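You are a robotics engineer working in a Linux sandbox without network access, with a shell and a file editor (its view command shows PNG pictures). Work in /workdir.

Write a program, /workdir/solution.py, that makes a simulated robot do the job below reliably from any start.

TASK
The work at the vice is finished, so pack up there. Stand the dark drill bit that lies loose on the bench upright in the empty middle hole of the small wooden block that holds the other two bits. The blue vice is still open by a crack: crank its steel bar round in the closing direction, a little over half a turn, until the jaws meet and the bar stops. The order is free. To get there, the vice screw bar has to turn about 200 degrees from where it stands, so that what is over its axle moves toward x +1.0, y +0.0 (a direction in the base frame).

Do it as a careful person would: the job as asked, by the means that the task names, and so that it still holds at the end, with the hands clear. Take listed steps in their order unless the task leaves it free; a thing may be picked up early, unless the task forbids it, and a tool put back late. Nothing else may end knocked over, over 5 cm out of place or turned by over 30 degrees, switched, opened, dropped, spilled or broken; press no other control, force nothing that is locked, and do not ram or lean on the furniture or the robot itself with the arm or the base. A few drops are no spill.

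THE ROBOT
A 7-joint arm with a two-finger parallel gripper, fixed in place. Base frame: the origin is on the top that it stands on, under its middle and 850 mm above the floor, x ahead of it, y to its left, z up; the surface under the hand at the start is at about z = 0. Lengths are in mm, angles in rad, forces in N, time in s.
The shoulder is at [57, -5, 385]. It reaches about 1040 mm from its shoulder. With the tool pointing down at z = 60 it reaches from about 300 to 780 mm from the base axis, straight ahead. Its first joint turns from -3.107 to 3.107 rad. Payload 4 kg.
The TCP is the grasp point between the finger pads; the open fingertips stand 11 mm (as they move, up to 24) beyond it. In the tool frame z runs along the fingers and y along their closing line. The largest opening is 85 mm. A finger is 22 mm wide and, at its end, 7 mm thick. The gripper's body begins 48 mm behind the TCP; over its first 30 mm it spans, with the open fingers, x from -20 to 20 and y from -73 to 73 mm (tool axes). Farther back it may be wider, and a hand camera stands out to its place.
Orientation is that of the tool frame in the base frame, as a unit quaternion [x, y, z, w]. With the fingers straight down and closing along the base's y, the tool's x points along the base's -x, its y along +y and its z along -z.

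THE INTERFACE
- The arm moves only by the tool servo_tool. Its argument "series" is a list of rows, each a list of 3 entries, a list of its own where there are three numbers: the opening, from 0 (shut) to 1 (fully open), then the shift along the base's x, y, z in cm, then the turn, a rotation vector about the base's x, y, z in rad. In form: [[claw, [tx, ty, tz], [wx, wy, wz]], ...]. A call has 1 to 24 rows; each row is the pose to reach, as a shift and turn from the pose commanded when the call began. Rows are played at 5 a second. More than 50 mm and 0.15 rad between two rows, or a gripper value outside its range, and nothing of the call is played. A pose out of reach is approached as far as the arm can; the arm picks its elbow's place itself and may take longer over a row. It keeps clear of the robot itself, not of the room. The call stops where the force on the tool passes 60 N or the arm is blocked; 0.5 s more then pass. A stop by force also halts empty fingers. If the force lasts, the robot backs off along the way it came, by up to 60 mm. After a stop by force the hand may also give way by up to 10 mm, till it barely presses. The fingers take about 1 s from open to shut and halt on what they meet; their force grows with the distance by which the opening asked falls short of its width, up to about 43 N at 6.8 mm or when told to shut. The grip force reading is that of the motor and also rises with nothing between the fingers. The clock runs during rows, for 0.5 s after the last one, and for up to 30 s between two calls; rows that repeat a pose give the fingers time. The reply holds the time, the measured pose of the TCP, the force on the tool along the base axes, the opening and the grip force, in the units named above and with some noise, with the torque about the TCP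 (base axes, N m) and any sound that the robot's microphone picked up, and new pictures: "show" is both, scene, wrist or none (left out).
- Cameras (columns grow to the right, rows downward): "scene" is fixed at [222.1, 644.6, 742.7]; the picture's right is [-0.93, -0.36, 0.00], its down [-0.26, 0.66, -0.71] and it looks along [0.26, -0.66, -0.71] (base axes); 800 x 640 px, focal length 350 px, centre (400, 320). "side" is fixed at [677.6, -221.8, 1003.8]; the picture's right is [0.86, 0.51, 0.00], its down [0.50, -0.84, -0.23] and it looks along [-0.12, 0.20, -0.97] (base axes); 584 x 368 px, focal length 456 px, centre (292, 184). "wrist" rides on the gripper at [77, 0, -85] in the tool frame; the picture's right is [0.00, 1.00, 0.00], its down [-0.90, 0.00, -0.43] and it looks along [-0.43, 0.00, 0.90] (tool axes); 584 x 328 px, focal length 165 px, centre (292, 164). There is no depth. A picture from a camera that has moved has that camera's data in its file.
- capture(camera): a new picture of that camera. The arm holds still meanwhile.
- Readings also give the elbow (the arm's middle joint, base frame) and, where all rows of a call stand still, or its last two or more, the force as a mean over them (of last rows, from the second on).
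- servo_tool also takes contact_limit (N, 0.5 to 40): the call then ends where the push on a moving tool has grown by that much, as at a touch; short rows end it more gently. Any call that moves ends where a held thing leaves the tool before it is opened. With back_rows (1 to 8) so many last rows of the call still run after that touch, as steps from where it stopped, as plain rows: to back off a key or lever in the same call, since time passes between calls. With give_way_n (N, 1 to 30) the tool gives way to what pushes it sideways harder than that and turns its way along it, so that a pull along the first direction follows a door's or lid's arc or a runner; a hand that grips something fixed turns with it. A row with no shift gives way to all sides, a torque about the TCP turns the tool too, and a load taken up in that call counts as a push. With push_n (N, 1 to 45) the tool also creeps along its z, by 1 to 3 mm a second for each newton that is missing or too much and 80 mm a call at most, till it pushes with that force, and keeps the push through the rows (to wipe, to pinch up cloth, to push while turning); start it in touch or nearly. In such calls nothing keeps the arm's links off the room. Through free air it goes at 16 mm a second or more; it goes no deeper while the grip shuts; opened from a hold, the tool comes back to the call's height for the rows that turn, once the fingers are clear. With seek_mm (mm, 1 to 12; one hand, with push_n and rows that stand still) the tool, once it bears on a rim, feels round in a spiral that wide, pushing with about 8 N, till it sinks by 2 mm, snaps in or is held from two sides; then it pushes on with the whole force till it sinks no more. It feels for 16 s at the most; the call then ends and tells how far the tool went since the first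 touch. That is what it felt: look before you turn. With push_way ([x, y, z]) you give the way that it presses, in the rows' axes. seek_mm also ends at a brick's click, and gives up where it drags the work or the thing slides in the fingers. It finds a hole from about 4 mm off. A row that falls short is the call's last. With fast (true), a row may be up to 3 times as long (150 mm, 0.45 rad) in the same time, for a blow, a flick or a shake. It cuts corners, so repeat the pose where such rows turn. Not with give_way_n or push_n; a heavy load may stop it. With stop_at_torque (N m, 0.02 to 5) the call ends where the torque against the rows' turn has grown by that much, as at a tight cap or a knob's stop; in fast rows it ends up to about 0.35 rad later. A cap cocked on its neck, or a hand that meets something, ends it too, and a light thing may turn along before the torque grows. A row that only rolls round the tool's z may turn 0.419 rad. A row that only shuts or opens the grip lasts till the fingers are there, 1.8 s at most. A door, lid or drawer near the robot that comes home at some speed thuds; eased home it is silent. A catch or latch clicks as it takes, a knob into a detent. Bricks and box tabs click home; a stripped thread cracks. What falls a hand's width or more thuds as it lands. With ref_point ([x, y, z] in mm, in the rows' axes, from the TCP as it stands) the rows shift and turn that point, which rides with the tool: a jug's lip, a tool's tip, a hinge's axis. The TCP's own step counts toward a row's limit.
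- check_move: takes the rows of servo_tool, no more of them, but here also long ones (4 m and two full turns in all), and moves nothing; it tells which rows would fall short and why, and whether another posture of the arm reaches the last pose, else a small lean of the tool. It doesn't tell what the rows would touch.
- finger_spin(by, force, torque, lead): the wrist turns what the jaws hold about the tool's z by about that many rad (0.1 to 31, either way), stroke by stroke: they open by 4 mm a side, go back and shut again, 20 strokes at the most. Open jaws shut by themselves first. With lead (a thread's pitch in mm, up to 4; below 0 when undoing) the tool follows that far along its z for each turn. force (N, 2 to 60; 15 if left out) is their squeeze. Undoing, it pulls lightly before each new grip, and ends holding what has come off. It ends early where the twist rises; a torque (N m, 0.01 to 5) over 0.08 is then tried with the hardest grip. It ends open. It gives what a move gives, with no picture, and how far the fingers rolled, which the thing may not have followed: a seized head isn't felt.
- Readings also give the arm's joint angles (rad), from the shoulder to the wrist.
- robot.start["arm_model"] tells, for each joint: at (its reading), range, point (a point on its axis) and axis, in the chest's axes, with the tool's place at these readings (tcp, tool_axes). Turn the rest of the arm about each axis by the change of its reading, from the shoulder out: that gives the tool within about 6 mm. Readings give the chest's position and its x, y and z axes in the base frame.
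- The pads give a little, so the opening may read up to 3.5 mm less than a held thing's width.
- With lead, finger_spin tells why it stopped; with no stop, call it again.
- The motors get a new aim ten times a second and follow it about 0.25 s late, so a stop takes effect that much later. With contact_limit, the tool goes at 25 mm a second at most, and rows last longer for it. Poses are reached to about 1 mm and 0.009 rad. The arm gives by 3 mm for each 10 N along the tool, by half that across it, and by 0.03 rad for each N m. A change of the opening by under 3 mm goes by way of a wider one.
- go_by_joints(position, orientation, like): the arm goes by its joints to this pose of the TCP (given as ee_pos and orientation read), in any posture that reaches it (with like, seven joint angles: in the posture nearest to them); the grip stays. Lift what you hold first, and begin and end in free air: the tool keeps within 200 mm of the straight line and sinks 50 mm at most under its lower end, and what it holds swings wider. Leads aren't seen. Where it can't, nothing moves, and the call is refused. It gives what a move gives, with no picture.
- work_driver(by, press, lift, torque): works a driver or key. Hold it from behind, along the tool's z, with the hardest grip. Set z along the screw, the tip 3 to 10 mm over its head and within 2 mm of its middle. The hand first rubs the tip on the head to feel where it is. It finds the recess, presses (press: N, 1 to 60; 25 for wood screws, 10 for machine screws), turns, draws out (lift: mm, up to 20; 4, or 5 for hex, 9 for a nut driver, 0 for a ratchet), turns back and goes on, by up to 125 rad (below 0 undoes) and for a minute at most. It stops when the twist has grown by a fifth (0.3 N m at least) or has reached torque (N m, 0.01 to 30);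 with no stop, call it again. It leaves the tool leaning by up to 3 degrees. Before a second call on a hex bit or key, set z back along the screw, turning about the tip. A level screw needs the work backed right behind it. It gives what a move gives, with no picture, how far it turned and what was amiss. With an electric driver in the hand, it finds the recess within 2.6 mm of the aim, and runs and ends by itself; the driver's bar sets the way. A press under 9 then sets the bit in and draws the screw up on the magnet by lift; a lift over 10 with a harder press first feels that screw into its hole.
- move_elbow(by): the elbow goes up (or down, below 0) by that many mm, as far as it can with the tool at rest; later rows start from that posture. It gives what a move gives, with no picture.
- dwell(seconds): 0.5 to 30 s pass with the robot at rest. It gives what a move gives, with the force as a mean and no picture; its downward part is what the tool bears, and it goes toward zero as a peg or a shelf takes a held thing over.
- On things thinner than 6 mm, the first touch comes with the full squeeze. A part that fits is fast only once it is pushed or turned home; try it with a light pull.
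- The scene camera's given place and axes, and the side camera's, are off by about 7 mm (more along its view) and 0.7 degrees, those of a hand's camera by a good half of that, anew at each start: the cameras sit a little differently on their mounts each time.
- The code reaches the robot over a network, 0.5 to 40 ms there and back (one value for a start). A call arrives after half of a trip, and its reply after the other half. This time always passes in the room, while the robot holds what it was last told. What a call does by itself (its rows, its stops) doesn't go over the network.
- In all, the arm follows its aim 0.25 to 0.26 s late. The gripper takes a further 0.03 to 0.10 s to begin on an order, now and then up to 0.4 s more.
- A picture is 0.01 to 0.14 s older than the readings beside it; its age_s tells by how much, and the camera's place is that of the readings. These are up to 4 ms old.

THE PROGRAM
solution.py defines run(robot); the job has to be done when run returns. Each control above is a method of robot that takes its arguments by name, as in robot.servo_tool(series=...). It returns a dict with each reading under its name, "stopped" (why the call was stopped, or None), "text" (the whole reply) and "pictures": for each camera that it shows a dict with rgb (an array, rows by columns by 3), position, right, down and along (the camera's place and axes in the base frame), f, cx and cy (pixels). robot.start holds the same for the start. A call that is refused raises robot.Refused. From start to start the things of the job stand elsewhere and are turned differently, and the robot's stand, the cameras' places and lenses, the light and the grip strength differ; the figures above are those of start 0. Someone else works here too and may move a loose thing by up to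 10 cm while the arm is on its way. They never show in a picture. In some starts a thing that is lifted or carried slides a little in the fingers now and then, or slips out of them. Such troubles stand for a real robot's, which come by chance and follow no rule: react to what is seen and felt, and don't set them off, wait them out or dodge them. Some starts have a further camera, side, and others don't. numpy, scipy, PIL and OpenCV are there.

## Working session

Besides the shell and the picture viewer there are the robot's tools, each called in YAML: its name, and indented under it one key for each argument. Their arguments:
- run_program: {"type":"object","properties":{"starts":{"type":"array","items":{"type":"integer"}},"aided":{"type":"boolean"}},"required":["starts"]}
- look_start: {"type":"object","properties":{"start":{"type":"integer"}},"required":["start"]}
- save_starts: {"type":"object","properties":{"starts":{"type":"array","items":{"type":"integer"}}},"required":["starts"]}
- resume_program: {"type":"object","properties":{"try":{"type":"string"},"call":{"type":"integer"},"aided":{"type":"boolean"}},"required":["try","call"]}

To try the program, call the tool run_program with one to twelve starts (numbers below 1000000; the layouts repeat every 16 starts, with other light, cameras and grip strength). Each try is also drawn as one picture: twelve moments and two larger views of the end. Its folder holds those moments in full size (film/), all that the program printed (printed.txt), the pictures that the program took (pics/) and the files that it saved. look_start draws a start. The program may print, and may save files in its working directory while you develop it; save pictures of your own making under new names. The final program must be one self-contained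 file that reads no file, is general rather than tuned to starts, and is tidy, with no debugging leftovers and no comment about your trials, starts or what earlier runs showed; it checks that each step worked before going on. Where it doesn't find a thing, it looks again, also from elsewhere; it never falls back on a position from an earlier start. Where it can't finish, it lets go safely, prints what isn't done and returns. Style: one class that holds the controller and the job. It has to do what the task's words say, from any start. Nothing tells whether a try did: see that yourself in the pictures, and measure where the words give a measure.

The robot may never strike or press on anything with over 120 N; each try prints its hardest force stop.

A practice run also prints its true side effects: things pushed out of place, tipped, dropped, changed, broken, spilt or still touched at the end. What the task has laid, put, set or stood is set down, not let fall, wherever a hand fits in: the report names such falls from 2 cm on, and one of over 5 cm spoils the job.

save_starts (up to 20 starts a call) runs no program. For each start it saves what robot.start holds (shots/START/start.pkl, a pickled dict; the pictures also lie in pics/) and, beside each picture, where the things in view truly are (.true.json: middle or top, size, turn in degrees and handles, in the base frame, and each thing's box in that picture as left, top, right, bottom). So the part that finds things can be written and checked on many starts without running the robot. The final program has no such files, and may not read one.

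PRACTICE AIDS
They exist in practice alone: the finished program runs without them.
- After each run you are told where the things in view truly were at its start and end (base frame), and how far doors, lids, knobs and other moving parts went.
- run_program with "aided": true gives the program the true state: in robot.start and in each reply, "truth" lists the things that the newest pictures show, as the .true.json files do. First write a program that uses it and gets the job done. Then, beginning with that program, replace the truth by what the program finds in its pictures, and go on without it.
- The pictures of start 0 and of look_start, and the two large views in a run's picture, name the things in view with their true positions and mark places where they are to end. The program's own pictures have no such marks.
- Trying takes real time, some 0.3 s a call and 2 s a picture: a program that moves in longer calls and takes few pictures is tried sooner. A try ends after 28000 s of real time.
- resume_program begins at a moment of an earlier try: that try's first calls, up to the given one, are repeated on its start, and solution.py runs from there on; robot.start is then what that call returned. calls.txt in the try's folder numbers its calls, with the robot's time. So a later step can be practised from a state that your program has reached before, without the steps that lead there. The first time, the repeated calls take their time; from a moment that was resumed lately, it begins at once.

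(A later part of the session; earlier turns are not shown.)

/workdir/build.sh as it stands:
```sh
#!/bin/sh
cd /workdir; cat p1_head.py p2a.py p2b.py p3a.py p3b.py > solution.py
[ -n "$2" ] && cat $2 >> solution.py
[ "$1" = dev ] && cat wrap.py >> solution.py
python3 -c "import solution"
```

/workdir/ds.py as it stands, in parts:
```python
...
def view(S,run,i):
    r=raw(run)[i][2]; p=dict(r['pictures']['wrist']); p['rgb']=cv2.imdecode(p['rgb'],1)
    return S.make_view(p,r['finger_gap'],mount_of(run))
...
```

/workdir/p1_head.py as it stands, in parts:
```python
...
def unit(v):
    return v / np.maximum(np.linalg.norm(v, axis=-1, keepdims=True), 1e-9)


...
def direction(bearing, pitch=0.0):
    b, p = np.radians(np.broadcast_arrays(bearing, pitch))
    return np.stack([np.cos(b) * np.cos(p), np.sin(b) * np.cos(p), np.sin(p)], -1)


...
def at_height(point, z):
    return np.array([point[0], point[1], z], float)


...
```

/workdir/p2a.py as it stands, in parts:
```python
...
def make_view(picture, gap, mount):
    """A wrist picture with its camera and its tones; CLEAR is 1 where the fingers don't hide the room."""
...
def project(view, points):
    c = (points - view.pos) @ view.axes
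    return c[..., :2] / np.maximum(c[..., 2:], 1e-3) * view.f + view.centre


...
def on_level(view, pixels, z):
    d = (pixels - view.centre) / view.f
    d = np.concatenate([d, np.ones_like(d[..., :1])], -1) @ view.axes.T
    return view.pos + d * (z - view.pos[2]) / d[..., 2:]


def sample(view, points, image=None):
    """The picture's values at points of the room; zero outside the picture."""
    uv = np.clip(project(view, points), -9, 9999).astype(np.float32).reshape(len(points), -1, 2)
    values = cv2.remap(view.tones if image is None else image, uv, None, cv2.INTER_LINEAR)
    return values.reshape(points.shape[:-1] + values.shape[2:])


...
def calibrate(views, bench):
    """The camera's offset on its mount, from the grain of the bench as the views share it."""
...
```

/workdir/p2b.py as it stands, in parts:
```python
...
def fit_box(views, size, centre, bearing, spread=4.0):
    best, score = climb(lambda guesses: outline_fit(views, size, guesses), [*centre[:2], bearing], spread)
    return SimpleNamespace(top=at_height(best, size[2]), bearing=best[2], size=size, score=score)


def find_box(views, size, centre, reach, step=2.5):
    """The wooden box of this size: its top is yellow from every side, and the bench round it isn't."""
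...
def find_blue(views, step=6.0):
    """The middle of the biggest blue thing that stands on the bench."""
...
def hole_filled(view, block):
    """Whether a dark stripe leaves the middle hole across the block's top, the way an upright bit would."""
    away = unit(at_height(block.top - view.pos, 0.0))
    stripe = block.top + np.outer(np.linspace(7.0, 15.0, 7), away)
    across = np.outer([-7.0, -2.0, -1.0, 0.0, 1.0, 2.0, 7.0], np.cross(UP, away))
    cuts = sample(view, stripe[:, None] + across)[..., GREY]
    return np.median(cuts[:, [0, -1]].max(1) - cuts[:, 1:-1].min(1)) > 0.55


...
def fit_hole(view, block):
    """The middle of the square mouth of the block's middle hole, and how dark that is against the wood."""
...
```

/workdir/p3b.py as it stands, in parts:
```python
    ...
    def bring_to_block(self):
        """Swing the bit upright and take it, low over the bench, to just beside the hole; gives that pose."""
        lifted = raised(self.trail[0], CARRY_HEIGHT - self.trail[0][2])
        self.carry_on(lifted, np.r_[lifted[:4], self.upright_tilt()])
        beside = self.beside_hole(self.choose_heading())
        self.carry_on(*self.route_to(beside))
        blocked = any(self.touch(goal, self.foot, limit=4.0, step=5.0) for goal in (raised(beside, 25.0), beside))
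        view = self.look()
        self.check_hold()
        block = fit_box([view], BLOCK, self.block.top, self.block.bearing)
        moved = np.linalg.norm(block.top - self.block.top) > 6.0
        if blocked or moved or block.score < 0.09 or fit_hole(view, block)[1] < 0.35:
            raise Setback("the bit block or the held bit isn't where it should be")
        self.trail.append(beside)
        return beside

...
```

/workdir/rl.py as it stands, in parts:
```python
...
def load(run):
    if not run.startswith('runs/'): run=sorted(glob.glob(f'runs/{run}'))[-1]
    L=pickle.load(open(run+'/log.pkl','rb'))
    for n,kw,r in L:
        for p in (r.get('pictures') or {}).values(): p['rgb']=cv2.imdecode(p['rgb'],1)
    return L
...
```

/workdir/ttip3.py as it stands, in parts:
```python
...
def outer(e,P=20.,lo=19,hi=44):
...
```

```bash
cd /workdir && cat > margin2.py <<'E'
import glob,json,sys,numpy as np,keep_028 as S
from PIL import Image
num=lambda f:int(f.split('/')[-1].split('_')[0])
def pic(f):
    d=json.load(open(f[:-3]+'json')); d['rgb']=np.array(Image.open(f).convert('RGB')); return d
def stripe(view,b):
    away=S.unit(S.at_height(b.top-view.pos,0.)); st=b.top+np.outer(np.linspace(7,15,7),away)
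    cuts=S.sample(view,st[:,None]+np.outer([-7,-2,-1,0,1,2,7.],np.cross(S.UP,away)))[...,S.GREY]
    return float(np.median(cuts[:,[0,-1]].max(1)-cuts[:,1:-1].min(1)))
for R in [r for k in sys.argv[1:] for r in sorted(glob.glob(f'runs/{k}_*'))]:
    fs=sorted(glob.glob(R+'/pics/*_wrist.png'),key=num)[1:]
    m=S.calibrate([S.make_view(pic(f),85,np.zeros(6)) for f in fs[:9]],S.BENCH)
    end=[S.make_view(pic(f),16,m) for f in fs[-2:]]
    c=S.at_height(np.mean([S.on_level(v,np.array([292.,135.]),30.) for v in end],0),30.)
    b=S.find_box(end,S.BLOCK,c,160.)
    # earlier pairs of block views with the hole empty
    empt=[]
    for f,g in zip(fs[15:-3],fs[16:-2]):
        pf,pg=pic(f),pic(g)
        if all(abs(p['position'][2]-280)<14 and np.linalg.norm((np.array(p['position'])-b.top)[:2])<100 for p in(pf,pg)) and len(empt)<2:
            vs=[S.make_view(p,16,m) for p in(pf,pg)]; bb=S.fit_box(vs,S.BLOCK,b.top,b.bearing)
            if bb.score>.17: empt.append(round(min(stripe(v,bb) for v in vs),2))
    for f in fs[-7:-2]:
        p=pic(f)
        if p['position'][2]<190 and p['along'][2]>-0.99:
            v=S.make_view(p,6,m); bb=S.fit_box([v],S.BLOCK,b.top,b.bearing); true=S.fit_hole(v,bb)
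            side=np.sign((v.pos-true[0])@S.direction(bb.bearing+90)); left=np.sign(S.project(v,true[0]+S.direction(bb.bearing))[0]-S.project(v,true[0])[0])*np.sign(S.project(v,true[0])[0]-292)
            fl=[S.fit_hole(v,S.SimpleNamespace(top=true[0]+left*d*S.direction(bb.bearing),bearing=bb.bearing))[1] for d in(16,22)]
            print(R[5:],'filled',round(min(stripe(w,b) for w in end),2),'empty',empt,'hole',round(true[1],2),'false',np.round(fl,2),flush=True); break
E
python3 margin2.py 028 024 023 021 | sed 's/_start/ /'
```

```text
028 78 filled 0.75 empty [0.03, 0.02] hole 0.56 false [0.03 0.03]
028 79 filled 1.13 empty [0.02, 0.03] hole 1.12 false [0.07 0.06]
028 80 filled 1.35 empty [0.04, 0.04] hole 1.76 false [0.2 0.2]
028 81 filled 1.04 empty [0.02, 0.04] hole 1.05 false [0.08 0.06]
028 82 filled 1.06 empty [0.04, 0.03] hole 0.78 false [0.06 0.12]
028 83 filled 0.83 empty [0.01, 0.02] hole 0.5 false [0.03 0.03]
028 84 filled 1.0 empty [0.03, 0.02] hole 0.9 false [0.06 0.06]
028 85 filled 1.19 empty [0.05, 0.04] hole 1.17 false [0.1  0.09]
028 86 filled 1.19 empty [0.02, 0.02] hole 0.83 false [0.07 0.07]
028 87 filled 1.05 empty [0.04, 0.04] hole 0.89 false [0.07 0.07]
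028 88 filled 1.25 empty [0.04, 0.03] hole 0.94 false [0.12 0.1 ]
028 89 filled 1.23 empty [0.02, 0.01] hole 0.91 false [0.09 0.08]
024 54 filled 1.37 empty [0.03, 0.03] hole 0.93 false [0.11 0.07]
024 55 filled 1.18 empty [0.02, 0.04] hole 0.94 false [0.08 0.08]
024 56 filled 1.03 empty [0.02, 0.02] hole 0.6 false [0.06 0.04]
024 57 filled 1.31 empty [0.02, 0.01] hole 1.0 false [0.13 0.08]
024 58 filled 1.28 empty [0.03, 0.01] hole 0.96 false [0.07 0.06]
024 59 filled 1.09 empty [0.01, 0.04] hole 1.14 false [0.05 0.05]
024 60 filled 1.03 empty [0.01, 0.01] hole 1.39 false [0.1  0.08]
024 61 filled 1.07 empty [0.01, -0.01] hole 0.89 false [0.06 0.05]
024 62 filled 1.13 empty [0.01, 0.04] hole 0.87 false [0.05 0.05]
024 63 filled 0.78 empty [0.03, 0.02] hole 0.76 false [0.03 0.03]
024 64 filled 1.2 empty [0.05, 0.02] hole 1.23 false [0.12 0.12]
024 65 filled 1.22 empty [0.02, 0.03] hole 1.24 false [0.11 0.09]
023 42 filled 0.94 empty [0.02, 0.02] hole 0.97 false [0.09 0.09]
023 43 filled 0.82 empty [0.02, 0.03] hole 0.9 false [0.03 0.03]
023 44 filled 1.2 empty [0.02, 0.01] hole 1.38 false [0.14 0.12]
023 45 filled 1.23 empty [0.02, -0.01] hole 1.01 false [0.1  0.08]
023 46 filled 1.33 empty [] hole 0.91 false [0.08 0.1 ]
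023 47 filled 1.07 empty [0.01, 0.02] hole 1.23 false [0.06 0.07]
023 48 filled 1.03 empty [0.01, 0.04] hole 1.19 false [0.1 0.1]
023 49 filled 0.93 empty [0.02, 0.02] hole 0.87 false [0.06 0.05]
023 50 filled 1.08 empty [0.02, 0.04] hole 0.77 false [0.08 0.11]
023 51 filled 1.1 empty [0.01, 0.01] hole 0.73 false [0.1  0.07]
023 52 filled 1.15 empty [0.03, 0.04] hole 1.43 false [0.12 0.11]
023 53 filled 1.34 empty [0.05, 0.02] hole 1.16 false [0.08 0.07]
021 32 filled 1.07 empty [0.02, 0.02] hole 1.17 false [0.08 0.08]
021 33 filled 1.07 empty [0.03, -0.01] hole 1.33 false [0.12 0.11]
021 34 filled 0.78 empty [0.01, 0.01] hole 0.48 false [0.03 0.03]
021 35 filled 1.19 empty [0.01, 0.01] hole 1.3 false [0.1 0.1]
021 36 filled 1.27 empty [0.04, 0.02] hole 1.3 false [0.11 0.11]
021 37 filled 0.98 empty [0.02, 0.02] hole 0.88 false [0.06 0.06]
021 38 filled 1.05 empty [0.01, 0.02] hole 0.89 false [0.08 0.06]
021 39 filled 1.16 empty [0.04, 0.05] hole 0.82 false [0.08 0.06]
021 40 filled 1.19 empty [0.02, 0.03] hole 0.82 false [0.08 0.08]
021 41 filled 1.55 empty [0.03, 0.0] hole 1.03 false [0.15 0.12]
```

```bash
cd /workdir && sed -i 's/fit_hole(view, block)\[1\] < 0.35/fit_hole(view, block)[1] < 0.27/' p3b.py && sed -i 's/cuts\[:, 1:-1\].min(1)) > 0.55/cuts[:, 1:-1].min(1)) > 0.45/' p2b.py && ./build.sh && diff keep_028.py solution.py; cp solution.py keep_029.py; awk 'length>120{print FILENAME": "FNR}' solution.py; grep -n -E "open\(|pickle|truth|import " solution.py
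```

```text
558c558
<     return np.median(cuts[:, [0, -1]].max(1) - cuts[:, 1:-1].min(1)) > 0.55
---
>     return np.median(cuts[:, [0, -1]].max(1) - cuts[:, 1:-1].min(1)) > 0.45
1145c1145
<         if blocked or moved or block.score < 0.09 or fit_hole(view, block)[1] < 0.35:
---
>         if blocked or moved or block.score < 0.09 or fit_hole(view, block)[1] < 0.27:
6:from contextlib import suppress
7:from types import SimpleNamespace
9:import cv2
10:import numpy as np
11:from scipy import linalg, ndimage, optimize
12:from scipy.spatial.transform import Rotation
```

run_program:
  starts: [90,91,92,93,94,95,96,97,98,99,100,101]
  aided: false

```text
start 90: the program ran to its end; ended at 281 s after 244 calls; force stops 0; side effects: none; picture: runs/029_start90/film.png
truly, at the start (base frame, mm): medium drill bit middle [651.0, -28.0, 3.0], turned 180.0 degrees; bit block slot top [531.0, -310.0, 7.0], turned -94.0 degrees; vice screw bar middle [830.0, 198.0, 46.0], turned to 200.0 degrees (shut 0.0, open 200.0); cardboard box lid middle [265.0, -248.0, 76.0], turned -175.0 degrees; sealed battery middle [247.0, -492.0, 48.0], turned -179.0 degrees; thick drill bit middle [528.0, -352.0, 61.0], turned -94.0 degrees; drill chuck middle [90.0, -254.0, 36.0], turned to 0.0 degrees (shut 0.0, open 360.0); drill plug middle [92.0, -193.0, 21.0], turned 32.0 degrees; drill bit block middle [531.0, -310.0, 15.0], turned -94.0 degrees; long card packer middle [33.0, -335.0, 21.0], turned -175.0 degrees; grey drill cord middle [-1.0, -283.0, 57.0]; mower battery middle [217.0, -625.0, 79.0], turned -179.0 degrees; cream charger black clamp lever middle [45.0, -413.0, 7.0], turned to -0.0 degrees (shut 0.0, open 28.0); marked pine block middle [500.0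, -140.0, 18.0], turned -176.0 degrees; cardboard drill box middle [10.0, -269.0, 37.0], turned -175.0 degrees; cream charger black clamp middle [56.0, -438.0, 8.0], turned -8.0 degrees
truly, at the end (base frame, mm): medium drill bit middle [532.0, -310.0, 55.0], turned -42.0 degrees; bit block slot top [531.0, -311.0, 7.0], turned -94.0 degrees; vice screw bar middle [830.0, 195.0, 46.0], turned to -0.0 degrees (shut 0.0, open 200.0); marked pine block middle [500.0, -140.0, 18.0], turned -176.0 degrees; thick drill bit middle [528.0, -353.0, 61.0], turned -94.0 degrees; drill bit block middle [531.0, -311.0, 15.0], turned -94.0 degrees; cardboard box lid middle [265.0, -248.0, 76.0], turned -175.0 degrees; wire wheel middle [700.0, -280.0, 25.0], turned 180.0 degrees; timber batten middle [520.0, 50.0, 20.0], turned -178.0 degrees; rusty steel plate middle [760.0, -160.0, 6.0], turned 175.0 degrees; eye bolt middle [785.0, -265.0, 4.0], turned -75.0 degrees; white rag middle [486.0, -551.0, 22.0], its own corners [[598.0, -547.0, 3.0], [503.0, -629.0, 4.0], [364.0, -619.0, 3.0], [451.0, -438.0, 3.0]], 31% lying open; coach bolt middle [820.0, -350.0, 12.0], turned -20.0 degrees; sealed battery middle [247.0, -492.0, 48.0], turned -179.0 degrees; drill plug middle [92.0, -193.0, 21.0], turned 32.0 degrees; drill chuck middle [90.0, -254.0, 36.0], turned to 0.0 degrees (shut 0.0, open 360.0)
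truly, parts that move: vice screw bar turns from 0 (shut) to 200 (open) degrees: 200 at the start, -0 to 200 on the way, -0 at the end; drill chuck turns from 0 (shut) to 360 (open) degrees: 0 at the start, 0 to 0 on the way, 0 at the end; cream charger black clamp lever turns from 0 (shut) to 28 (open) degrees: -0 at the start, -0 to -0 on the way, -0 at the end; vice jaw slides from 0 (shut) to 80 (open) mm: 3.3 at the start, 0 to 3.3 on the way, 0 at the end
The vice is shut.
The bit stands in its hole.

start 91: the program ran to its end; ended at 339 s after 289 calls; force stops 0; side effects: none; picture: runs/029_start91/film.png
truly, at the start (base frame, mm): medium drill bit middle [651.0, -28.0, 3.0], turned 180.0 degrees; bit block slot top [670.0, -414.0, 7.0], turned -67.0 degrees; vice screw bar middle [830.0, 198.0, 46.0], turned to 200.0 degrees (shut 0.0, open 200.0); sealed battery middle [247.0, -492.0, 48.0], turned -179.0 degrees; white rag middle [486.0, -551.0, 22.0], its own corners [[598.0, -547.0, 3.0], [503.0, -629.0, 4.0], [364.0, -619.0, 3.0], [451.0, -438.0, 3.0]], 31% lying open; cardboard box lid middle [265.0, -248.0, 76.0], turned -175.0 degrees; mower battery middle [217.0, -625.0, 79.0], turned -179.0 degrees; thin drill bit middle [653.0, -376.0, 49.0], turned -67.0 degrees; thick drill bit middle [686.0, -453.0, 61.0], turned -67.0 degrees; drill bit block middle [670.0, -414.0, 15.0], turned -67.0 degrees; polystyrene block middle [552.0, -704.0, 67.0], turned -157.0 degrees; marked pine block middle [500.0, -140.0, 18.0], turned -176.0 degrees; battery carry handle middle [269.0, -786.0, 149.0], turned to -0.0 degrees (shut 0.0, open 95.0); drill chuck middle [90.0, -254.0, 36.0], turned to 0.0 degrees (shut 0.0, open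 360.0); cream charger mains cord middle [48.0, -546.0, 39.0]; deep-cycle battery middle [209.0, -758.0, 76.0], turned -179.0 degrees
truly, at the end (base frame, mm): medium drill bit middle [669.0, -415.0, 55.0], turned 126.0 degrees; bit block slot top [669.0, -415.0, 7.0], turned -67.0 degrees; vice screw bar middle [830.0, 195.0, 46.0], turned to -0.0 degrees (shut 0.0, open 200.0); wire wheel middle [700.0, -280.0, 25.0], turned 180.0 degrees; thick drill bit middle [686.0, -453.0, 61.0], turned -67.0 degrees; drill bit block middle [669.0, -415.0, 15.0], turned -67.0 degrees; eye bolt middle [785.0, -265.0, 4.0], turned -75.0 degrees; coach bolt middle [820.0, -350.0, 12.0], turned -20.0 degrees; rusty steel plate middle [760.0, -160.0, 6.0], turned 175.0 degrees; marked pine block middle [500.0, -147.0, 18.0], turned -178.0 degrees; bolt middle [890.0, -260.0, 9.0], turned -152.0 degrees; white rag middle [486.0, -551.0, 22.0], its own corners [[598.0, -547.0, 3.0], [503.0, -629.0, 4.0], [364.0, -619.0, 3.0], [451.0, -438.0, 3.0]], 31% lying open; cardboard box lid middle [265.0, -248.0, 76.0], turned -175.0 degrees; timber batten middle [520.0, 50.0, 20.0], turned -178.0 degrees; polystyrene block middle [552.0, -704.0, 67.0], turned -157.0 degrees
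truly, parts that move: vice screw bar turns from 0 (shut) to 200 (open) degrees: 200 at the start, -0 to 200 on the way, -0 at the end; battery carry handle turns from 0 (shut) to 95 (open) degrees: -0 at the start, -0 to -0 on the way, -0 at the end; drill chuck turns from 0 (shut) to 360 (open) degrees: 0 at the start, 0 to 0 on the way, 0 at the end; vice jaw slides from 0 (shut) to 80 (open) mm: 3.3 at the start, 0 to 3.3 on the way, -0 at the end
Trying again: the bit block or the held bit isn't where it should be.
The vice is shut.
The bit stands in its hole.

start 92: the program ran to its end; ended at 277 s after 228 calls; force stops 0; side effects: none; picture: runs/029_start92/film.png
truly, at the start (base frame, mm): medium drill bit middle [651.0, -28.0, 3.0], turned 180.0 degrees; bit block slot top [484.0, -303.0, 7.0], turned 1.0 degrees; vice screw bar middle [830.0, 198.0, 46.0], turned to 200.0 degrees (shut 0.0, open 200.0); thick drill bit middle [526.0, -303.0, 61.0], turned 1.0 degrees; drill bit block middle [484.0, -303.0, 15.0], turned 1.0 degrees; cardboard box lid middle [265.0, -248.0, 76.0], turned -175.0 degrees; marked pine block middle [500.0, -140.0, 18.0], turned -176.0 degrees; sealed battery middle [247.0, -492.0, 48.0], turned -179.0 degrees; white rag middle [486.0, -551.0, 22.0], its own corners [[598.0, -547.0, 3.0], [503.0, -629.0, 4.0], [364.0, -619.0, 3.0], [451.0, -438.0, 3.0]], 31% lying open; wire wheel middle [700.0, -280.0, 25.0], turned 180.0 degrees; drill chuck middle [90.0, -254.0, 36.0], turned to 0.0 degrees (shut 0.0, open 360.0); mower battery middle [217.0, -625.0, 79.0], turned -179.0 degrees; drill plug middle [92.0, -193.0, 21.0], turned 32.0 degrees; eye bolt middle [785.0, -265.0, 4.0], turned -75.0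 degrees; rusty steel plate middle [760.0, -160.0, 6.0], turned 175.0 degrees; timber batten middle [520.0, 50.0, 20.0], turned -178.0 degrees
truly, at the end (base frame, mm): medium drill bit middle [483.0, -303.0, 55.0], turned -157.0 degrees; bit block slot top [484.0, -303.0, 7.0], turned 0.0 degrees; vice screw bar middle [830.0, 195.0, 46.0], turned to 0.0 degrees (shut 0.0, open 200.0); thin drill bit middle [442.0, -303.0, 49.0], turned 1.0 degrees; thick drill bit middle [526.0, -302.0, 61.0], turned 0.0 degrees; marked pine block middle [500.0, -140.0, 18.0], turned -176.0 degrees; drill bit block middle [484.0, -303.0, 15.0], turned 0.0 degrees; cardboard box lid middle [265.0, -248.0, 76.0], turned -175.0 degrees; timber batten middle [520.0, 50.0, 20.0], turned -178.0 degrees; wire wheel middle [700.0, -280.0, 25.0], turned 180.0 degrees; rusty steel plate middle [760.0, -160.0, 6.0], turned 175.0 degrees; sealed battery middle [247.0, -492.0, 48.0], turned -179.0 degrees; eye bolt middle [785.0, -265.0, 4.0], turned -75.0 degrees; drill plug middle [92.0, -193.0, 21.0], turned 32.0 degrees; white rag middle [486.0, -551.0, 22.0], its own corners [[598.0, -547.0, 3.0], [503.0, -629.0, 4.0], [364.0, -619.0, 3.0], [451.0, -438.0, 3.0]], 31% lying open; drill chuck middle [90.0, -254.0, 36.0], turned to 0.0 degrees (shut 0.0, open 360.0)
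truly, parts that move: vice screw bar turns from 0 (shut) to 200 (open) degrees: 200 at the start, -0 to 200 on the way, 0 at the end; drill chuck turns from 0 (shut) to 360 (open) degrees: 0 at the start, 0 to 0 on the way, 0 at the end; vice jaw slides from 0 (shut) to 80 (open) mm: 3.3 at the start, 0 to 3.3 on the way, 0 at the end; cream charger black clamp lever turns from 0 (shut) to 28 (open) degrees: -0 at the start, -0 to -0 on the way, -0 at the end
The vice is shut.
The bit stands in its hole.

start 93: the program ran to its end; ended at 907 s after 798 calls; force stops 0; side effects: none; picture: runs/029_start93/film.png
truly, at the start (base frame, mm): medium drill bit middle [601.0, -28.0, 3.0], turned 180.0 degrees; bit block slot top [478.0, -276.0, 7.0], turned -83.0 degrees; vice screw bar middle [780.0, 198.0, 46.0], turned to 200.0 degrees (shut 0.0, open 200.0); timber batten middle [470.0, 50.0, 20.0], turned -178.0 degrees; vice jaw middle [780.0, 123.0, 70.0], slid to 3.3 (shut 0.0, open 80.0)
truly, at the end (base frame, mm): medium drill bit middle [479.0, -276.0, 55.0], turned 139.0 degrees; bit block slot top [479.0, -276.0, 7.0], turned -83.0 degrees; vice screw bar middle [780.0, 195.0, 46.0], turned to -0.0 degrees (shut 0.0, open 200.0); marked pine block middle [450.0, -140.0, 18.0], turned -176.0 degrees; thick drill bit middle [484.0, -318.0, 61.0], turned -84.0 degrees; drill bit block middle [479.0, -276.0, 15.0], turned -83.0 degrees; cardboard box lid middle [215.0, -248.0, 76.0], turned -175.0 degrees; timber batten middle [470.0, 50.0, 20.0], turned -178.0 degrees; wire wheel middle [650.0, -280.0, 25.0], turned 180.0 degrees; rusty steel plate middle [710.0, -160.0, 6.0], turned 175.0 degrees; eye bolt middle [735.0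, -265.0, 4.0], turned -75.0 degrees; coach bolt middle [770.0, -350.0, 12.0], turned -20.0 degrees; white rag middle [436.0, -551.0, 22.0], its own corners [[548.0, -547.0, 3.0], [453.0, -629.0, 4.0], [314.0, -619.0, 3.0], [401.0, -438.0, 3.0]], 31% lying open; sealed battery middle [197.0, -492.0, 48.0], turned -179.0 degrees
truly, parts that move: vice screw bar turns from 0 (shut) to 200 (open) degrees: 200 at the start, -0 to 200 on the way, -0 at the end; vice jaw slides from 0 (shut) to 80 (open) mm: 3.3 at the start, 0 to 3.3 on the way, -0 at the end; battery carry handle turns from 0 (shut) to 95 (open) degrees: -0 at the start, -0 to -0 on the way, -0 at the end; drill chuck turns from 0 (shut) to 360 (open) degrees: 0 at the start, 0 to 0 on the way, 0 at the end
Trying again: the vice's bar isn't to be seen.
Trying again: the bit isn't in the fingers.
Trying again: the bit isn't in the fingers.
Trying again: the bit isn't in the fingers.
The vice is shut.
The bit stands in its hole.

start 94: the program ran to its end; ended at 436 s after 361 calls; force stops 0; side effects: none; picture: runs/029_start94/film.png
truly, at the start (base frame, mm): medium drill bit middle [601.0, -28.0, 3.0], turned 180.0 degrees; bit block slot top [475.0, -353.0, 7.0], turned 155.0 degrees; vice screw bar middle [780.0, 198.0, 46.0], turned to 200.0 degrees (shut 0.0, open 200.0); timber batten middle [470.0, 50.0, 20.0], turned -178.0 degrees; vice jaw middle [780.0, 124.0, 70.0], slid to 3.3 (shut 0.0, open 80.0)
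truly, at the end (base frame, mm): medium drill bit middle [476.0, -354.0, 55.0], turned -12.0 degrees; bit block slot top [476.0, -354.0, 7.0], turned 155.0 degrees; vice screw bar middle [780.0, 195.0, 46.0], turned to 0.0 degrees (shut 0.0, open 200.0); thick drill bit middle [438.0, -336.0, 61.0], turned 155.0 degrees; marked pine block middle [450.0, -148.0, 18.0], turned -178.0 degrees; thin drill bit middle [514.0, -372.0, 49.0], turned 155.0 degrees; drill bit block middle [476.0, -354.0, 15.0], turned 155.0 degrees; cardboard box lid middle [215.0, -248.0, 76.0], turned -175.0 degrees; wire wheel middle [650.0, -280.0, 25.0], turned -180.0 degrees; rusty steel plate middle [710.0, -160.0, 6.0], turned 175.0 degrees; timber batten middle [470.0, 50.0, 20.0], turned -178.0 degrees; eye bolt middle [735.0, -265.0, 4.0], turned -75.0 degrees; white rag middle [436.0, -551.0, 22.0], its own corners [[548.0, -547.0, 3.0], [453.0, -629.0, 4.0], [314.0, -618.0, 3.0], [401.0, -438.0, 3.0]], 31% lying open; coach bolt middle [770.0, -350.0, 12.0], turned -20.0 degrees; sealed battery middle [197.0, -492.0, 48.0], turned -179.0 degrees; bolt middle [840.0, -260.0, 9.0], turned -152.0 degrees
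truly, parts that move: vice screw bar turns from 0 (shut) to 200 (open) degrees: 200 at the start, 0 to 200 on the way, 0 at the end; vice jaw slides from 0 (shut) to 80 (open) mm: 3.3 at the start, 0 to 3.3 on the way, 0 at the end; drill chuck turns from 0 (shut) to 360 (open) degrees: 0 at the start, 0 to 0 on the way, 0 at the end
Trying again: the bit isn't in the fingers.
Trying again: the bit block or the held bit isn't where it should be.
The vice is shut.
The bit stands in its hole.

start 95: the program ran to its end; ended at 403 s after 394 calls; force stops 0; side effects: none; picture: runs/029_start95/film.png
truly, at the start (base frame, mm): medium drill bit middle [651.0, -28.0, 3.0], turned 180.0 degrees; bit block slot top [592.0, -340.0, 7.0], turned 19.0 degrees; vice screw bar middle [830.0, 198.0, 46.0], turned to 200.0 degrees (shut 0.0, open 200.0); thick drill bit middle [632.0, -326.0, 61.0], turned 19.0 degrees; drill bit block middle [592.0, -340.0, 15.0], turned 19.0 degrees; marked pine block middle [500.0, -140.0, 18.0], turned -176.0 degrees; cardboard box lid middle [265.0, -248.0, 76.0], turned -175.0 degrees; wire wheel middle [700.0, -280.0, 25.0], turned -180.0 degrees; white rag middle [486.0, -551.0, 22.0], its own corners [[598.0, -547.0, 3.0], [503.0, -629.0, 4.0], [364.0, -618.0, 3.0], [451.0, -438.0, 3.0]], 31% lying open; eye bolt middle [785.0, -265.0, 4.0], turned -75.0 degrees; rusty steel plate middle [760.0, -160.0, 6.0], turned 175.0 degrees; sealed battery middle [247.0, -492.0, 48.0], turned -179.0 degrees; coach bolt middle [820.0, -350.0, 12.0], turned -20.0 degrees; timber batten middle [520.0, 50.0, 20.0], turned -178.0 degrees
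truly, at the end (base frame, mm): medium drill bit middle [591.0, -341.0, 55.0], turned 127.0 degrees; bit block slot top [590.0, -340.0, 7.0], turned 19.0 degrees; vice screw bar middle [830.0, 195.0, 46.0], turned to -0.0 degrees (shut 0.0, open 200.0); thick drill bit middle [630.0, -326.0, 61.0], turned 19.0 degrees; thin drill bit middle [551.0, -354.0, 49.0], turned 19.0 degrees; marked pine block middle [500.0, -140.0, 18.0], turned -176.0 degrees; drill bit block middle [590.0, -340.0, 15.0], turned 19.0 degrees; wire wheel middle [700.0, -280.0, 25.0], turned -180.0 degrees; rusty steel plate middle [760.0, -160.0, 6.0], turned 175.0 degrees; eye bolt middle [785.0, -265.0, 4.0], turned -75.0 degrees; cardboard box lid middle [265.0, -248.0, 76.0], turned -175.0 degrees; timber batten middle [520.0, 50.0, 20.0], turned -178.0 degrees; coach bolt middle [820.0, -350.0, 12.0], turned -20.0 degrees; white rag middle [486.0, -551.0, 22.0], its own corners [[598.0, -547.0, 3.0], [503.0, -629.0, 4.0], [364.0, -618.0, 3.0], [451.0, -438.0, 3.0]], 31% lying open; bolt middle [890.0, -260.0, 9.0], turned -152.0 degrees; sealed battery middle [247.0, -492.0, 48.0], turned -179.0 degrees
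truly, parts that move: vice screw bar turns from 0 (shut) to 200 (open) degrees: 200 at the start, -0 to 200 on the way, -0 at the end; vice jaw slides from 0 (shut) to 80 (open) mm: 3.3 at the start, 0 to 3.3 on the way, 0 at the end; drill chuck turns from 0 (shut) to 360 (open) degrees: 0 at the start, 0 to 0 on the way, 0 at the end
Trying again: the bit isn't in the fingers.
Trying again: the bit isn't in the fingers.
The vice is shut.
The bit stands in its hole.

start 96: the program ran to its end; ended at 251 s after 221 calls; force stops 0; side effects: none; picture: runs/029_start96/film.png
truly, at the start (base frame, mm): medium drill bit middle [651.0, -28.0, 3.0], turned 180.0 degrees; bit block slot top [574.0, -346.0, 7.0], turned 117.0 degrees; vice screw bar middle [830.0, 198.0, 46.0], turned to 200.0 degrees (shut 0.0, open 200.0); cardboard box lid middle [265.0, -248.0, 76.0], turned -175.0 degrees; thick drill bit middle [555.0, -309.0, 61.0], turned 117.0 degrees; marked pine block middle [500.0, -140.0, 18.0], turned -176.0 degrees; drill bit block middle [574.0, -346.0, 15.0], turned 117.0 degrees; thin drill bit middle [593.0, -384.0, 49.0], turned 117.0 degrees; sealed battery middle [247.0, -492.0, 48.0], turned -179.0 degrees; drill chuck middle [90.0, -254.0, 36.0], turned to 0.0 degrees (shut 0.0, open 360.0); card scrap middle [139.0, -155.0, 2.0], turned -160.0 degrees; drill plug middle [92.0, -193.0, 21.0], turned 32.0 degrees; white rag middle [486.0, -551.0, 22.0], its own corners [[598.0, -547.0, 3.0], [503.0, -629.0, 4.0], [364.0, -619.0, 3.0], [451.0, -438.0, 3.0]], 31% lying open; wire wheel middle [700.0, -280.0, 25.0], turned 180.0 degrees; timber batten middle [520.0, 50.0, 20.0], turned -178.0 degrees; grey drill cord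 middle [-1.0, -283.0, 57.0]
truly, at the end (base frame, mm): medium drill bit middle [575.0, -346.0, 55.0], turned 159.0 degrees; bit block slot top [574.0, -346.0, 7.0], turned 117.0 degrees; vice screw bar middle [830.0, 195.0, 46.0], turned to -0.0 degrees (shut 0.0, open 200.0); thick drill bit middle [555.0, -309.0, 61.0], turned 117.0 degrees; thin drill bit middle [593.0, -384.0, 49.0], turned 117.0 degrees; marked pine block middle [500.0, -140.0, 18.0], turned -176.0 degrees; drill bit block middle [574.0, -346.0, 15.0], turned 117.0 degrees; wire wheel middle [700.0, -280.0, 25.0], turned 180.0 degrees; cardboard box lid middle [265.0, -248.0, 76.0], turned -175.0 degrees; rusty steel plate middle [760.0, -160.0, 6.0], turned 175.0 degrees; eye bolt middle [785.0, -265.0, 4.0], turned -75.0 degrees; timber batten middle [520.0, 50.0, 20.0], turned -178.0 degrees; coach bolt middle [820.0, -350.0, 12.0], turned -20.0 degrees; white rag middle [486.0, -551.0, 22.0], its own corners [[598.0, -547.0, 3.0], [503.0, -629.0, 4.0], [364.0, -619.0, 3.0], [451.0, -438.0, 3.0]], 31% lying open; bolt middle [890.0, -260.0, 9.0], turned -152.0 degrees; sealed battery middle [247.0, -492.0, 48.0], turned -179.0 degrees
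truly, parts that move: vice screw bar turns from 0 (shut) to 200 (open) degrees: 200 at the start, -0 to 200 on the way, -0 at the end; drill chuck turns from 0 (shut) to 360 (open) degrees: 0 at the start, 0 to 0 on the way, 0 at the end; vice jaw slides from 0 (shut) to 80 (open) mm: 3.3 at the start, 0 to 3.3 on the way, -0 at the end
The vice is shut.
The bit stands in its hole.

start 97: the program ran to its end; ended at 265 s after 223 calls; force stops 0; side effects: none; picture: runs/029_start97/film.png
truly, at the start (base frame, mm): medium drill bit middle [651.0, -28.0, 3.0], turned 180.0 degrees; bit block slot top [533.0, -261.0, 7.0], turned 141.0 degrees; vice screw bar middle [830.0, 198.0, 46.0], turned to 200.0 degrees (shut 0.0, open 200.0); thick drill bit middle [500.0, -235.0, 61.0], turned 141.0 degrees; marked pine block middle [500.0, -140.0, 18.0], turned -176.0 degrees; thin drill bit middle [566.0, -288.0, 49.0], turned 141.0 degrees; drill bit block middle [533.0, -261.0, 15.0], turned 141.0 degrees; timber batten middle [520.0, 50.0, 20.0], turned -178.0 degrees; wire wheel middle [700.0, -280.0, 25.0], turned 180.0 degrees; cardboard box lid middle [265.0, -248.0, 76.0], turned -175.0 degrees; rusty steel plate middle [760.0, -160.0, 6.0], turned 175.0 degrees; eye bolt middle [785.0, -265.0, 4.0], turned -75.0 degrees; coach bolt middle [820.0, -350.0, 12.0], turned -20.0 degrees
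truly, at the end (base frame, mm): medium drill bit middle [532.0, -261.0, 55.0], turned 173.0 degrees; bit block slot top [533.0, -261.0, 7.0], turned 141.0 degrees; vice screw bar middle [830.0, 195.0, 46.0], turned to -0.0 degrees (shut 0.0, open 200.0); thick drill bit middle [500.0, -235.0, 61.0], turned 141.0 degrees; marked pine block middle [500.0, -140.0, 18.0], turned -176.0 degrees; thin drill bit middle [565.0, -288.0, 49.0], turned 141.0 degrees; drill bit block middle [533.0, -261.0, 15.0], turned 141.0 degrees; cardboard box lid middle [265.0, -248.0, 76.0], turned -175.0 degrees; timber batten middle [520.0, 50.0, 20.0], turned -178.0 degrees; wire wheel middle [700.0, -280.0, 25.0], turned 180.0 degrees; rusty steel plate middle [760.0, -160.0, 6.0], turned 175.0 degrees; eye bolt middle [785.0, -265.0, 4.0], turned -75.0 degrees; coach bolt middle [820.0, -350.0, 12.0], turned -20.0 degrees; white rag middle [486.0, -551.0, 22.0], its own corners [[598.0, -547.0, 3.0], [503.0, -629.0, 4.0], [364.0, -619.0, 3.0], [451.0, -438.0, 3.0]], 31% lying open; drill plug middle [92.0, -193.0, 21.0], turned 32.0 degrees; sealed battery middle [247.0, -492.0, 48.0], turned -179.0 degrees
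truly, parts that move: vice screw bar turns from 0 (shut) to 200 (open) degrees: 200 at the start, -0 to 200 on the way, -0 at the end; vice jaw slides from 0 (shut) to 80 (open) mm: 3.3 at the start, 0 to 3.3 on the way, -0 at the end; drill chuck turns from 0 (shut) to 360 (open) degrees: 0 at the start, 0 to 0 on the way, 0 at the end
The vice is shut.
The bit stands in its hole.

start 98: the program ran to its end; ended at 1005 s after 1014 calls; force stops 0; side effects: none; picture: runs/029_start98/film.png
truly, at the start (base frame, mm): medium drill bit middle [651.0, -28.0, 3.0], turned 180.0 degrees; bit block slot top [689.0, -494.0, 7.0], turned 8.0 degrees; vice screw bar middle [830.0, 198.0, 46.0], turned to 200.0 degrees (shut 0.0, open 200.0); marked pine block middle [500.0, -140.0, 18.0], turned -176.0 degrees; timber batten middle [520.0, 50.0, 20.0], turned -178.0 degrees; rusty steel plate middle [760.0, -160.0, 6.0], turned 175.0 degrees; wire wheel middle [700.0, -280.0, 25.0], turned -180.0 degrees; cardboard box lid middle [265.0, -248.0, 76.0], turned -175.0 degrees; vice jaw middle [830.0, 124.0, 70.0], slid to 3.3 (shut 0.0, open 80.0); eye bolt middle [785.0, -265.0, 4.0], turned -75.0 degrees
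truly, at the end (base frame, mm): medium drill bit middle [688.0, -494.0, 55.0], turned 131.0 degrees; bit block slot top [689.0, -494.0, 7.0], turned 8.0 degrees; vice screw bar middle [830.0, 195.0, 46.0], turned to -0.0 degrees (shut 0.0, open 200.0); thick drill bit middle [730.0, -488.0, 61.0], turned 8.0 degrees; thin drill bit middle [647.0, -501.0, 49.0], turned 8.0 degrees; drill bit block middle [689.0, -494.0, 15.0], turned 8.0 degrees; wire wheel middle [700.0, -280.0, 25.0], turned -180.0 degrees; coach bolt middle [820.0, -350.0, 12.0], turned -20.0 degrees; eye bolt middle [785.0, -265.0, 4.0], turned -75.0 degrees; white rag middle [486.0, -551.0, 22.0], its own corners [[598.0, -547.0, 3.0], [503.0, -629.0, 4.0], [364.0, -618.0, 3.0], [451.0, -438.0, 3.0]], 31% lying open; rusty steel plate middle [760.0, -160.0, 6.0], turned 175.0 degrees; bolt middle [890.0, -260.0, 9.0], turned -152.0 degrees; marked pine block middle [500.0, -140.0, 18.0], turned -176.0 degrees; polystyrene block middle [552.0, -704.0, 67.0], turned -157.0 degrees
truly, parts that move: vice screw bar turns from 0 (shut) to 200 (open) degrees: 200 at the start, -0 to 200 on the way, -0 at the end; vice jaw slides from 0 (shut) to 80 (open) mm: 3.3 at the start, -0 to 3.3 on the way, -0 at the end; drill chuck turns from 0 (shut) to 360 (open) degrees: 0 at the start, 0 to 0 on the way, 0 at the end; cream charger black clamp lever turns from 0 (shut) to 28 (open) degrees: -0 at the start, -0 to -0 on the way, -0 at the end; drill trigger slides from 0 (shut) to 7 (open) mm: -0 at the start, -0 to -0 on the way, -0 at the end
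Trying again: the bit isn't in the fingers.
Trying again: the bit isn't in the fingers.
Trying again: the bit isn't in the fingers.
Trying again: the bit isn't in the fingers.
Trying again: the bit isn't in the fingers.
Trying again: the bit isn't in the fingers.
Trying again: there was no room for the fingers round the bit.
Trying again: the bit isn't in the fingers.
Trying again: the bit isn't in the fingers.
Trying again: the bit isn't in the fingers.
The vice is shut.
The bit stands in its hole.

start 99: the program ran to its end; ended at 373 s after 318 calls; force stops 0; side effects: none; picture: runs/029_start99/film.png
truly, at the start (base frame, mm): medium drill bit middle [601.0, -28.0, 3.0], turned 180.0 degrees; bit block slot top [467.0, -305.0, 7.0], turned -14.0 degrees; vice screw bar middle [780.0, 198.0, 46.0], turned to 200.0 degrees (shut 0.0, open 200.0); thick drill bit middle [508.0, -315.0, 61.0], turned -14.0 degrees; thin drill bit middle [426.0, -295.0, 49.0], turned -14.0 degrees; drill bit block middle [467.0, -305.0, 15.0], turned -14.0 degrees; marked pine block middle [450.0, -140.0, 18.0], turned -176.0 degrees; wire wheel middle [650.0, -280.0, 25.0], turned -180.0 degrees; rusty steel plate middle [710.0, -160.0, 6.0], turned 175.0 degrees; eye bolt middle [735.0, -265.0, 4.0], turned -75.0 degrees; coach bolt middle [770.0, -350.0, 12.0], turned -20.0 degrees; cardboard box lid middle [215.0, -248.0, 76.0], turned -175.0 degrees; timber batten middle [470.0, 50.0, 20.0], turned -178.0 degrees; white rag middle [436.0, -551.0, 22.0], its own corners [[548.0, -547.0, 3.0], [453.0, -629.0, 4.0], [314.0, -618.0, 3.0], [401.0, -438.0, 3.0]], 31% lying open; bolt middle [840.0, -260.0, 9.0], turned -152.0 degrees
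truly, at the end (base frame, mm): medium drill bit middle [467.0, -304.0, 55.0], turned 19.0 degrees; bit block slot top [467.0, -305.0, 7.0], turned -14.0 degrees; vice screw bar middle [780.0, 195.0, 46.0], turned to 0.0 degrees (shut 0.0, open 200.0); thin drill bit middle [427.0, -295.0, 49.0], turned -14.0 degrees; marked pine block middle [450.0, -140.0, 18.0], turned -176.0 degrees; thick drill bit middle [508.0, -315.0, 61.0], turned -14.0 degrees; drill bit block middle [467.0, -305.0, 15.0], turned -14.0 degrees; cardboard box lid middle [215.0, -248.0, 76.0], turned -175.0 degrees; wire wheel middle [650.0, -280.0, 25.0], turned -180.0 degrees; timber batten middle [470.0, 50.0, 20.0], turned -178.0 degrees; rusty steel plate middle [710.0, -160.0, 6.0], turned 175.0 degrees; eye bolt middle [735.0, -265.0, 4.0], turned -75.0 degrees; white rag middle [436.0, -551.0, 22.0], its own corners [[548.0, -547.0, 3.0], [453.0, -629.0, 4.0], [314.0, -618.0, 3.0], [401.0, -438.0, 3.0]], 31% lying open; sealed battery middle [197.0, -492.0, 48.0], turned -179.0 degrees; coach bolt middle [770.0, -350.0, 12.0], turned -20.0 degrees; drill plug middle [42.0, -193.0, 21.0], turned 32.0 degrees
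truly, parts that move: vice screw bar turns from 0 (shut) to 200 (open) degrees: 200 at the start, -0 to 200 on the way, 0 at the end; vice jaw slides from 0 (shut) to 80 (open) mm: 3.3 at the start, 0 to 3.3 on the way, 0 at the end; drill chuck turns from 0 (shut) to 360 (open) degrees: 0 at the start, 0 to 0 on the way, 0 at the end
Trying again: the bit isn't in the fingers.
The vice is shut.
The bit stands in its hole.

start 100: the program ran to its end; ended at 441 s after 398 calls; force stops 0; side effects: none; picture: runs/029_start100/film.png
truly, at the start (base frame, mm): medium drill bit middle [651.0, -28.0, 3.0], turned 180.0 degrees; bit block slot top [488.0, -264.0, 7.0], turned -164.0 degrees; vice screw bar middle [830.0, 198.0, 46.0], turned to 200.0 degrees (shut 0.0, open 200.0); timber batten middle [520.0, 50.0, 20.0], turned -178.0 degrees
truly, at the end (base frame, mm): medium drill bit middle [489.0, -264.0, 55.0], turned 94.0 degrees; bit block slot top [489.0, -263.0, 7.0], turned -164.0 degrees; vice screw bar middle [830.0, 195.0, 46.0], turned to -0.0 degrees (shut 0.0, open 200.0); thick drill bit middle [448.0, -275.0, 61.0], turned -164.0 degrees; marked pine block middle [500.0, -140.0, 18.0], turned -176.0 degrees; thin drill bit middle [529.0, -252.0, 49.0], turned -164.0 degrees; drill bit block middle [489.0, -263.0, 15.0], turned -164.0 degrees; cardboard box lid middle [265.0, -248.0, 76.0], turned -175.0 degrees; timber batten middle [520.0, 50.0, 20.0], turned -178.0 degrees; wire wheel middle [700.0, -280.0, 25.0], turned -180.0 degrees; rusty steel plate middle [760.0, -160.0, 6.0], turned 175.0 degrees; drill plug middle [92.0, -193.0, 21.0], turned 32.0 degrees; drill chuck middle [90.0, -254.0, 36.0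], turned to 0.0 degrees (shut 0.0, open 360.0); eye bolt middle [785.0, -265.0, 4.0], turned -75.0 degrees; sealed battery middle [247.0, -492.0, 48.0], turned -179.0 degrees; white rag middle [486.0, -551.0, 22.0], its own corners [[598.0, -547.0, 3.0], [503.0, -629.0, 4.0], [364.0, -618.0, 3.0], [451.0, -438.0, 3.0]], 31% lying open
truly, parts that move: vice screw bar turns from 0 (shut) to 200 (open) degrees: 200 at the start, -0 to 200 on the way, -0 at the end; vice jaw slides from 0 (shut) to 80 (open) mm: 3.3 at the start, 0 to 3.3 on the way, 0 at the end; drill chuck turns from 0 (shut) to 360 (open) degrees: 0 at the start, 0 to 0 on the way, 0 at the end
Trying again: the bit isn't in the fingers.
Trying again: the bit isn't in the fingers.
The vice is shut.
The bit stands in its hole.

start 101: the program ran to its end; ended at 957 s after 984 calls; force stops 0; side effects: none; picture: runs/029_start101/film.png
truly, at the start (base frame, mm): medium drill bit middle [651.0, -28.0, 3.0], turned 180.0 degrees; bit block slot top [618.0, -313.0, 7.0], turned -115.0 degrees; vice screw bar middle [830.0, 198.0, 46.0], turned to 200.0 degrees (shut 0.0, open 200.0); timber batten middle [520.0, 50.0, 20.0], turned -178.0 degrees; vice jaw middle [830.0, 124.0, 70.0], slid to 3.3 (shut 0.0, open 80.0); marked pine block middle [500.0, -140.0, 18.0], turned -176.0 degrees; rusty steel plate middle [760.0, -160.0, 6.0], turned 175.0 degrees; thin drill bit middle [636.0, -275.0, 49.0], turned -115.0 degrees; wire wheel middle [700.0, -280.0, 25.0], turned -180.0 degrees; drill bit block middle [618.0, -313.0, 15.0], turned -115.0 degrees; eye bolt middle [785.0, -265.0, 4.0], turned -75.0 degrees; thick drill bit middle [600.0, -351.0, 61.0],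 turned -115.0 degrees
truly, at the end (base frame, mm): medium drill bit middle [617.0, -312.0, 55.0], turned 22.0 degrees; bit block slot top [617.0, -312.0, 7.0], turned -115.0 degrees; vice screw bar middle [830.0, 195.0, 46.0], turned to -0.0 degrees (shut 0.0, open 200.0); thin drill bit middle [635.0, -274.0, 49.0], turned -115.0 degrees; thick drill bit middle [600.0, -350.0, 61.0], turned -115.0 degrees; marked pine block middle [500.0, -140.0, 18.0], turned -176.0 degrees; drill bit block middle [617.0, -312.0, 15.0], turned -115.0 degrees; wire wheel middle [700.0, -280.0, 25.0], turned -180.0 degrees; rusty steel plate middle [760.0, -160.0, 6.0], turned 175.0 degrees; eye bolt middle [785.0, -265.0, 4.0], turned -75.0 degrees; timber batten middle [520.0, 50.0, 20.0], turned -178.0 degrees; coach bolt middle [820.0, -350.0, 12.0], turned -20.0 degrees; cardboard box lid middle [265.0, -248.0, 76.0], turned -175.0 degrees; bolt middle [890.0, -260.0, 9.0], turned -152.0 degrees; white rag middle [486.0, -551.0, 22.0], its own corners [[598.0, -547.0, 3.0], [503.0, -629.0, 4.0], [364.0, -618.0, 3.0], [451.0, -438.0, 3.0]], 31% lying open; vice jaw middle [830.0, 120.0, 70.0], slid to -0.0 (shut 0.0, open 80.0)
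truly, parts that move: vice screw bar turns from 0 (shut) to 200 (open) degrees: 200 at the start, -0 to 200 on the way, -0 at the end; vice jaw slides from 0 (shut) to 80 (open) mm: 3.3 at the start, 0 to 3.3 on the way, -0 at the end; drill chuck turns from 0 (shut) to 360 (open) degrees: 0 at the start, 0 to 0 on the way, 0 at the end; cream charger black clamp lever turns from 0 (shut) to 28 (open) degrees: -0 at the start, -0 to -0 on the way, -0 at the end
Trying again: the bit isn't in the fingers.
Trying again: the bit isn't in the fingers.
Trying again: the fingers missed the bit.
Trying again: the bit isn't in the fingers.
Trying again: the bit isn't in the fingers.
Trying again: the bit isn't in the fingers.
Trying again: the bit isn't in the fingers.
Trying again: the bit isn't in the fingers.
Trying again: the bit isn't in the fingers.
Trying again: the bit isn't in the fingers.
The vice is shut.
The bit stands in its hole.
```

```bash
cd /workdir; ls runs/029_start93/pics/*_wrist.png | sed 's#.*/##;s/_wrist.png//' | sort -n | head -70 | tr '\n' ' '; cat > tv93.py <<'E'
import glob,json,sys,numpy as np,keep_029 as S
from PIL import Image
num=lambda f:int(f.split('/')[-1].split('_')[0])
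def pic(f):
    d=json.load(open(f[:-3]+'json')); d['rgb']=np.array(Image.open(f).convert('RGB')); return d
R='runs/029_start93'
fs=sorted(glob.glob(R+'/pics/*_wrist.png'),key=num)[1:]
sv=[S.make_view(pic(f),85,np.zeros(6)) for f in fs[:9]]
m=S.calibrate(sv,S.BENCH); print(m.round(1),'blue',S.find_blue(sv))
for f in fs[9:62]: print(num(f),np.round(pic(f)['position']).astype(int).tolist(),end='; ')
E
python3 tv93.py
```

```text
000 005 007 009 012 014 017 020 022 025 030 037 041 046 052 056 064 066 068 071 074 076 079 081 083 089 095 099 104 110 114 121 123 125 127 130 132 134 137 139 144 150 154 158 164 168 173 179 183 187 193 198 230 236 240 269 274 278 286 291 297 301 306 311 315 333 338 343 348 353 [ 5.9 -0.2  1.6 -0.4  0.3 -0.2] blue [768.83428571  59.08571429  60.        ]
30 [656, 138, 278]; 37 [726, 198, 292]; 41 [668, 310, 254]; 46 [652, -20, 278]; 52 [715, -77, 288]; 56 [676, -205, 256]; 64 [450, -379, 309]; 66 [462, -220, 311]; 68 [479, -50, 311]; 71 [519, 121, 309]; 74 [722, 89, 300]; 76 [739, -91, 300]; 79 [701, -260, 300]; 81 [619, -420, 300]; 83 [601, -239, 299]; 89 [671, 129, 277]; 95 [733, 196, 288]; 99 [675, 311, 262]; 104 [658, -23, 288]; 110 [724, -89, 280]; 114 [675, -200, 251]; 121 [540, -481, 340]; 123 [540, -331, 338]; 125 [540, -180, 339]; 127 [540, -30, 342]; 130 [600, 129, 338]; 132 [700, 172, 330]; 134 [681, -20, 330]; 137 [701, -201, 320]; 139 [620, -380, 320]; 144 [658, 126, 291]; 150 [723, 202, 282]; 154 [666, 318, 252]; 158 [653, -11, 289]; 164 [725, -92, 287]; 168 [675, -200, 249]; 173 [660, 140, 284]; 179 [715, 208, 277]; 183 [670, 320, 250]; 187 [666, 134, 288]; 193 [732, 191, 283]; 198 [683, 309, 262]; 230 [673, 122, 288]; 236 [733, 200, 296]; 240 [674, 311, 259]; 269 [670, 126, 291]; 274 [734, 193, 292]; 278 [676, 309, 261]; 286 [391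, -289, 270]; 291 [465, -206, 287]; 297 [394, -190, 302]; 301 [513, -151, 290]; 306 [541, -60, 196]; 
```

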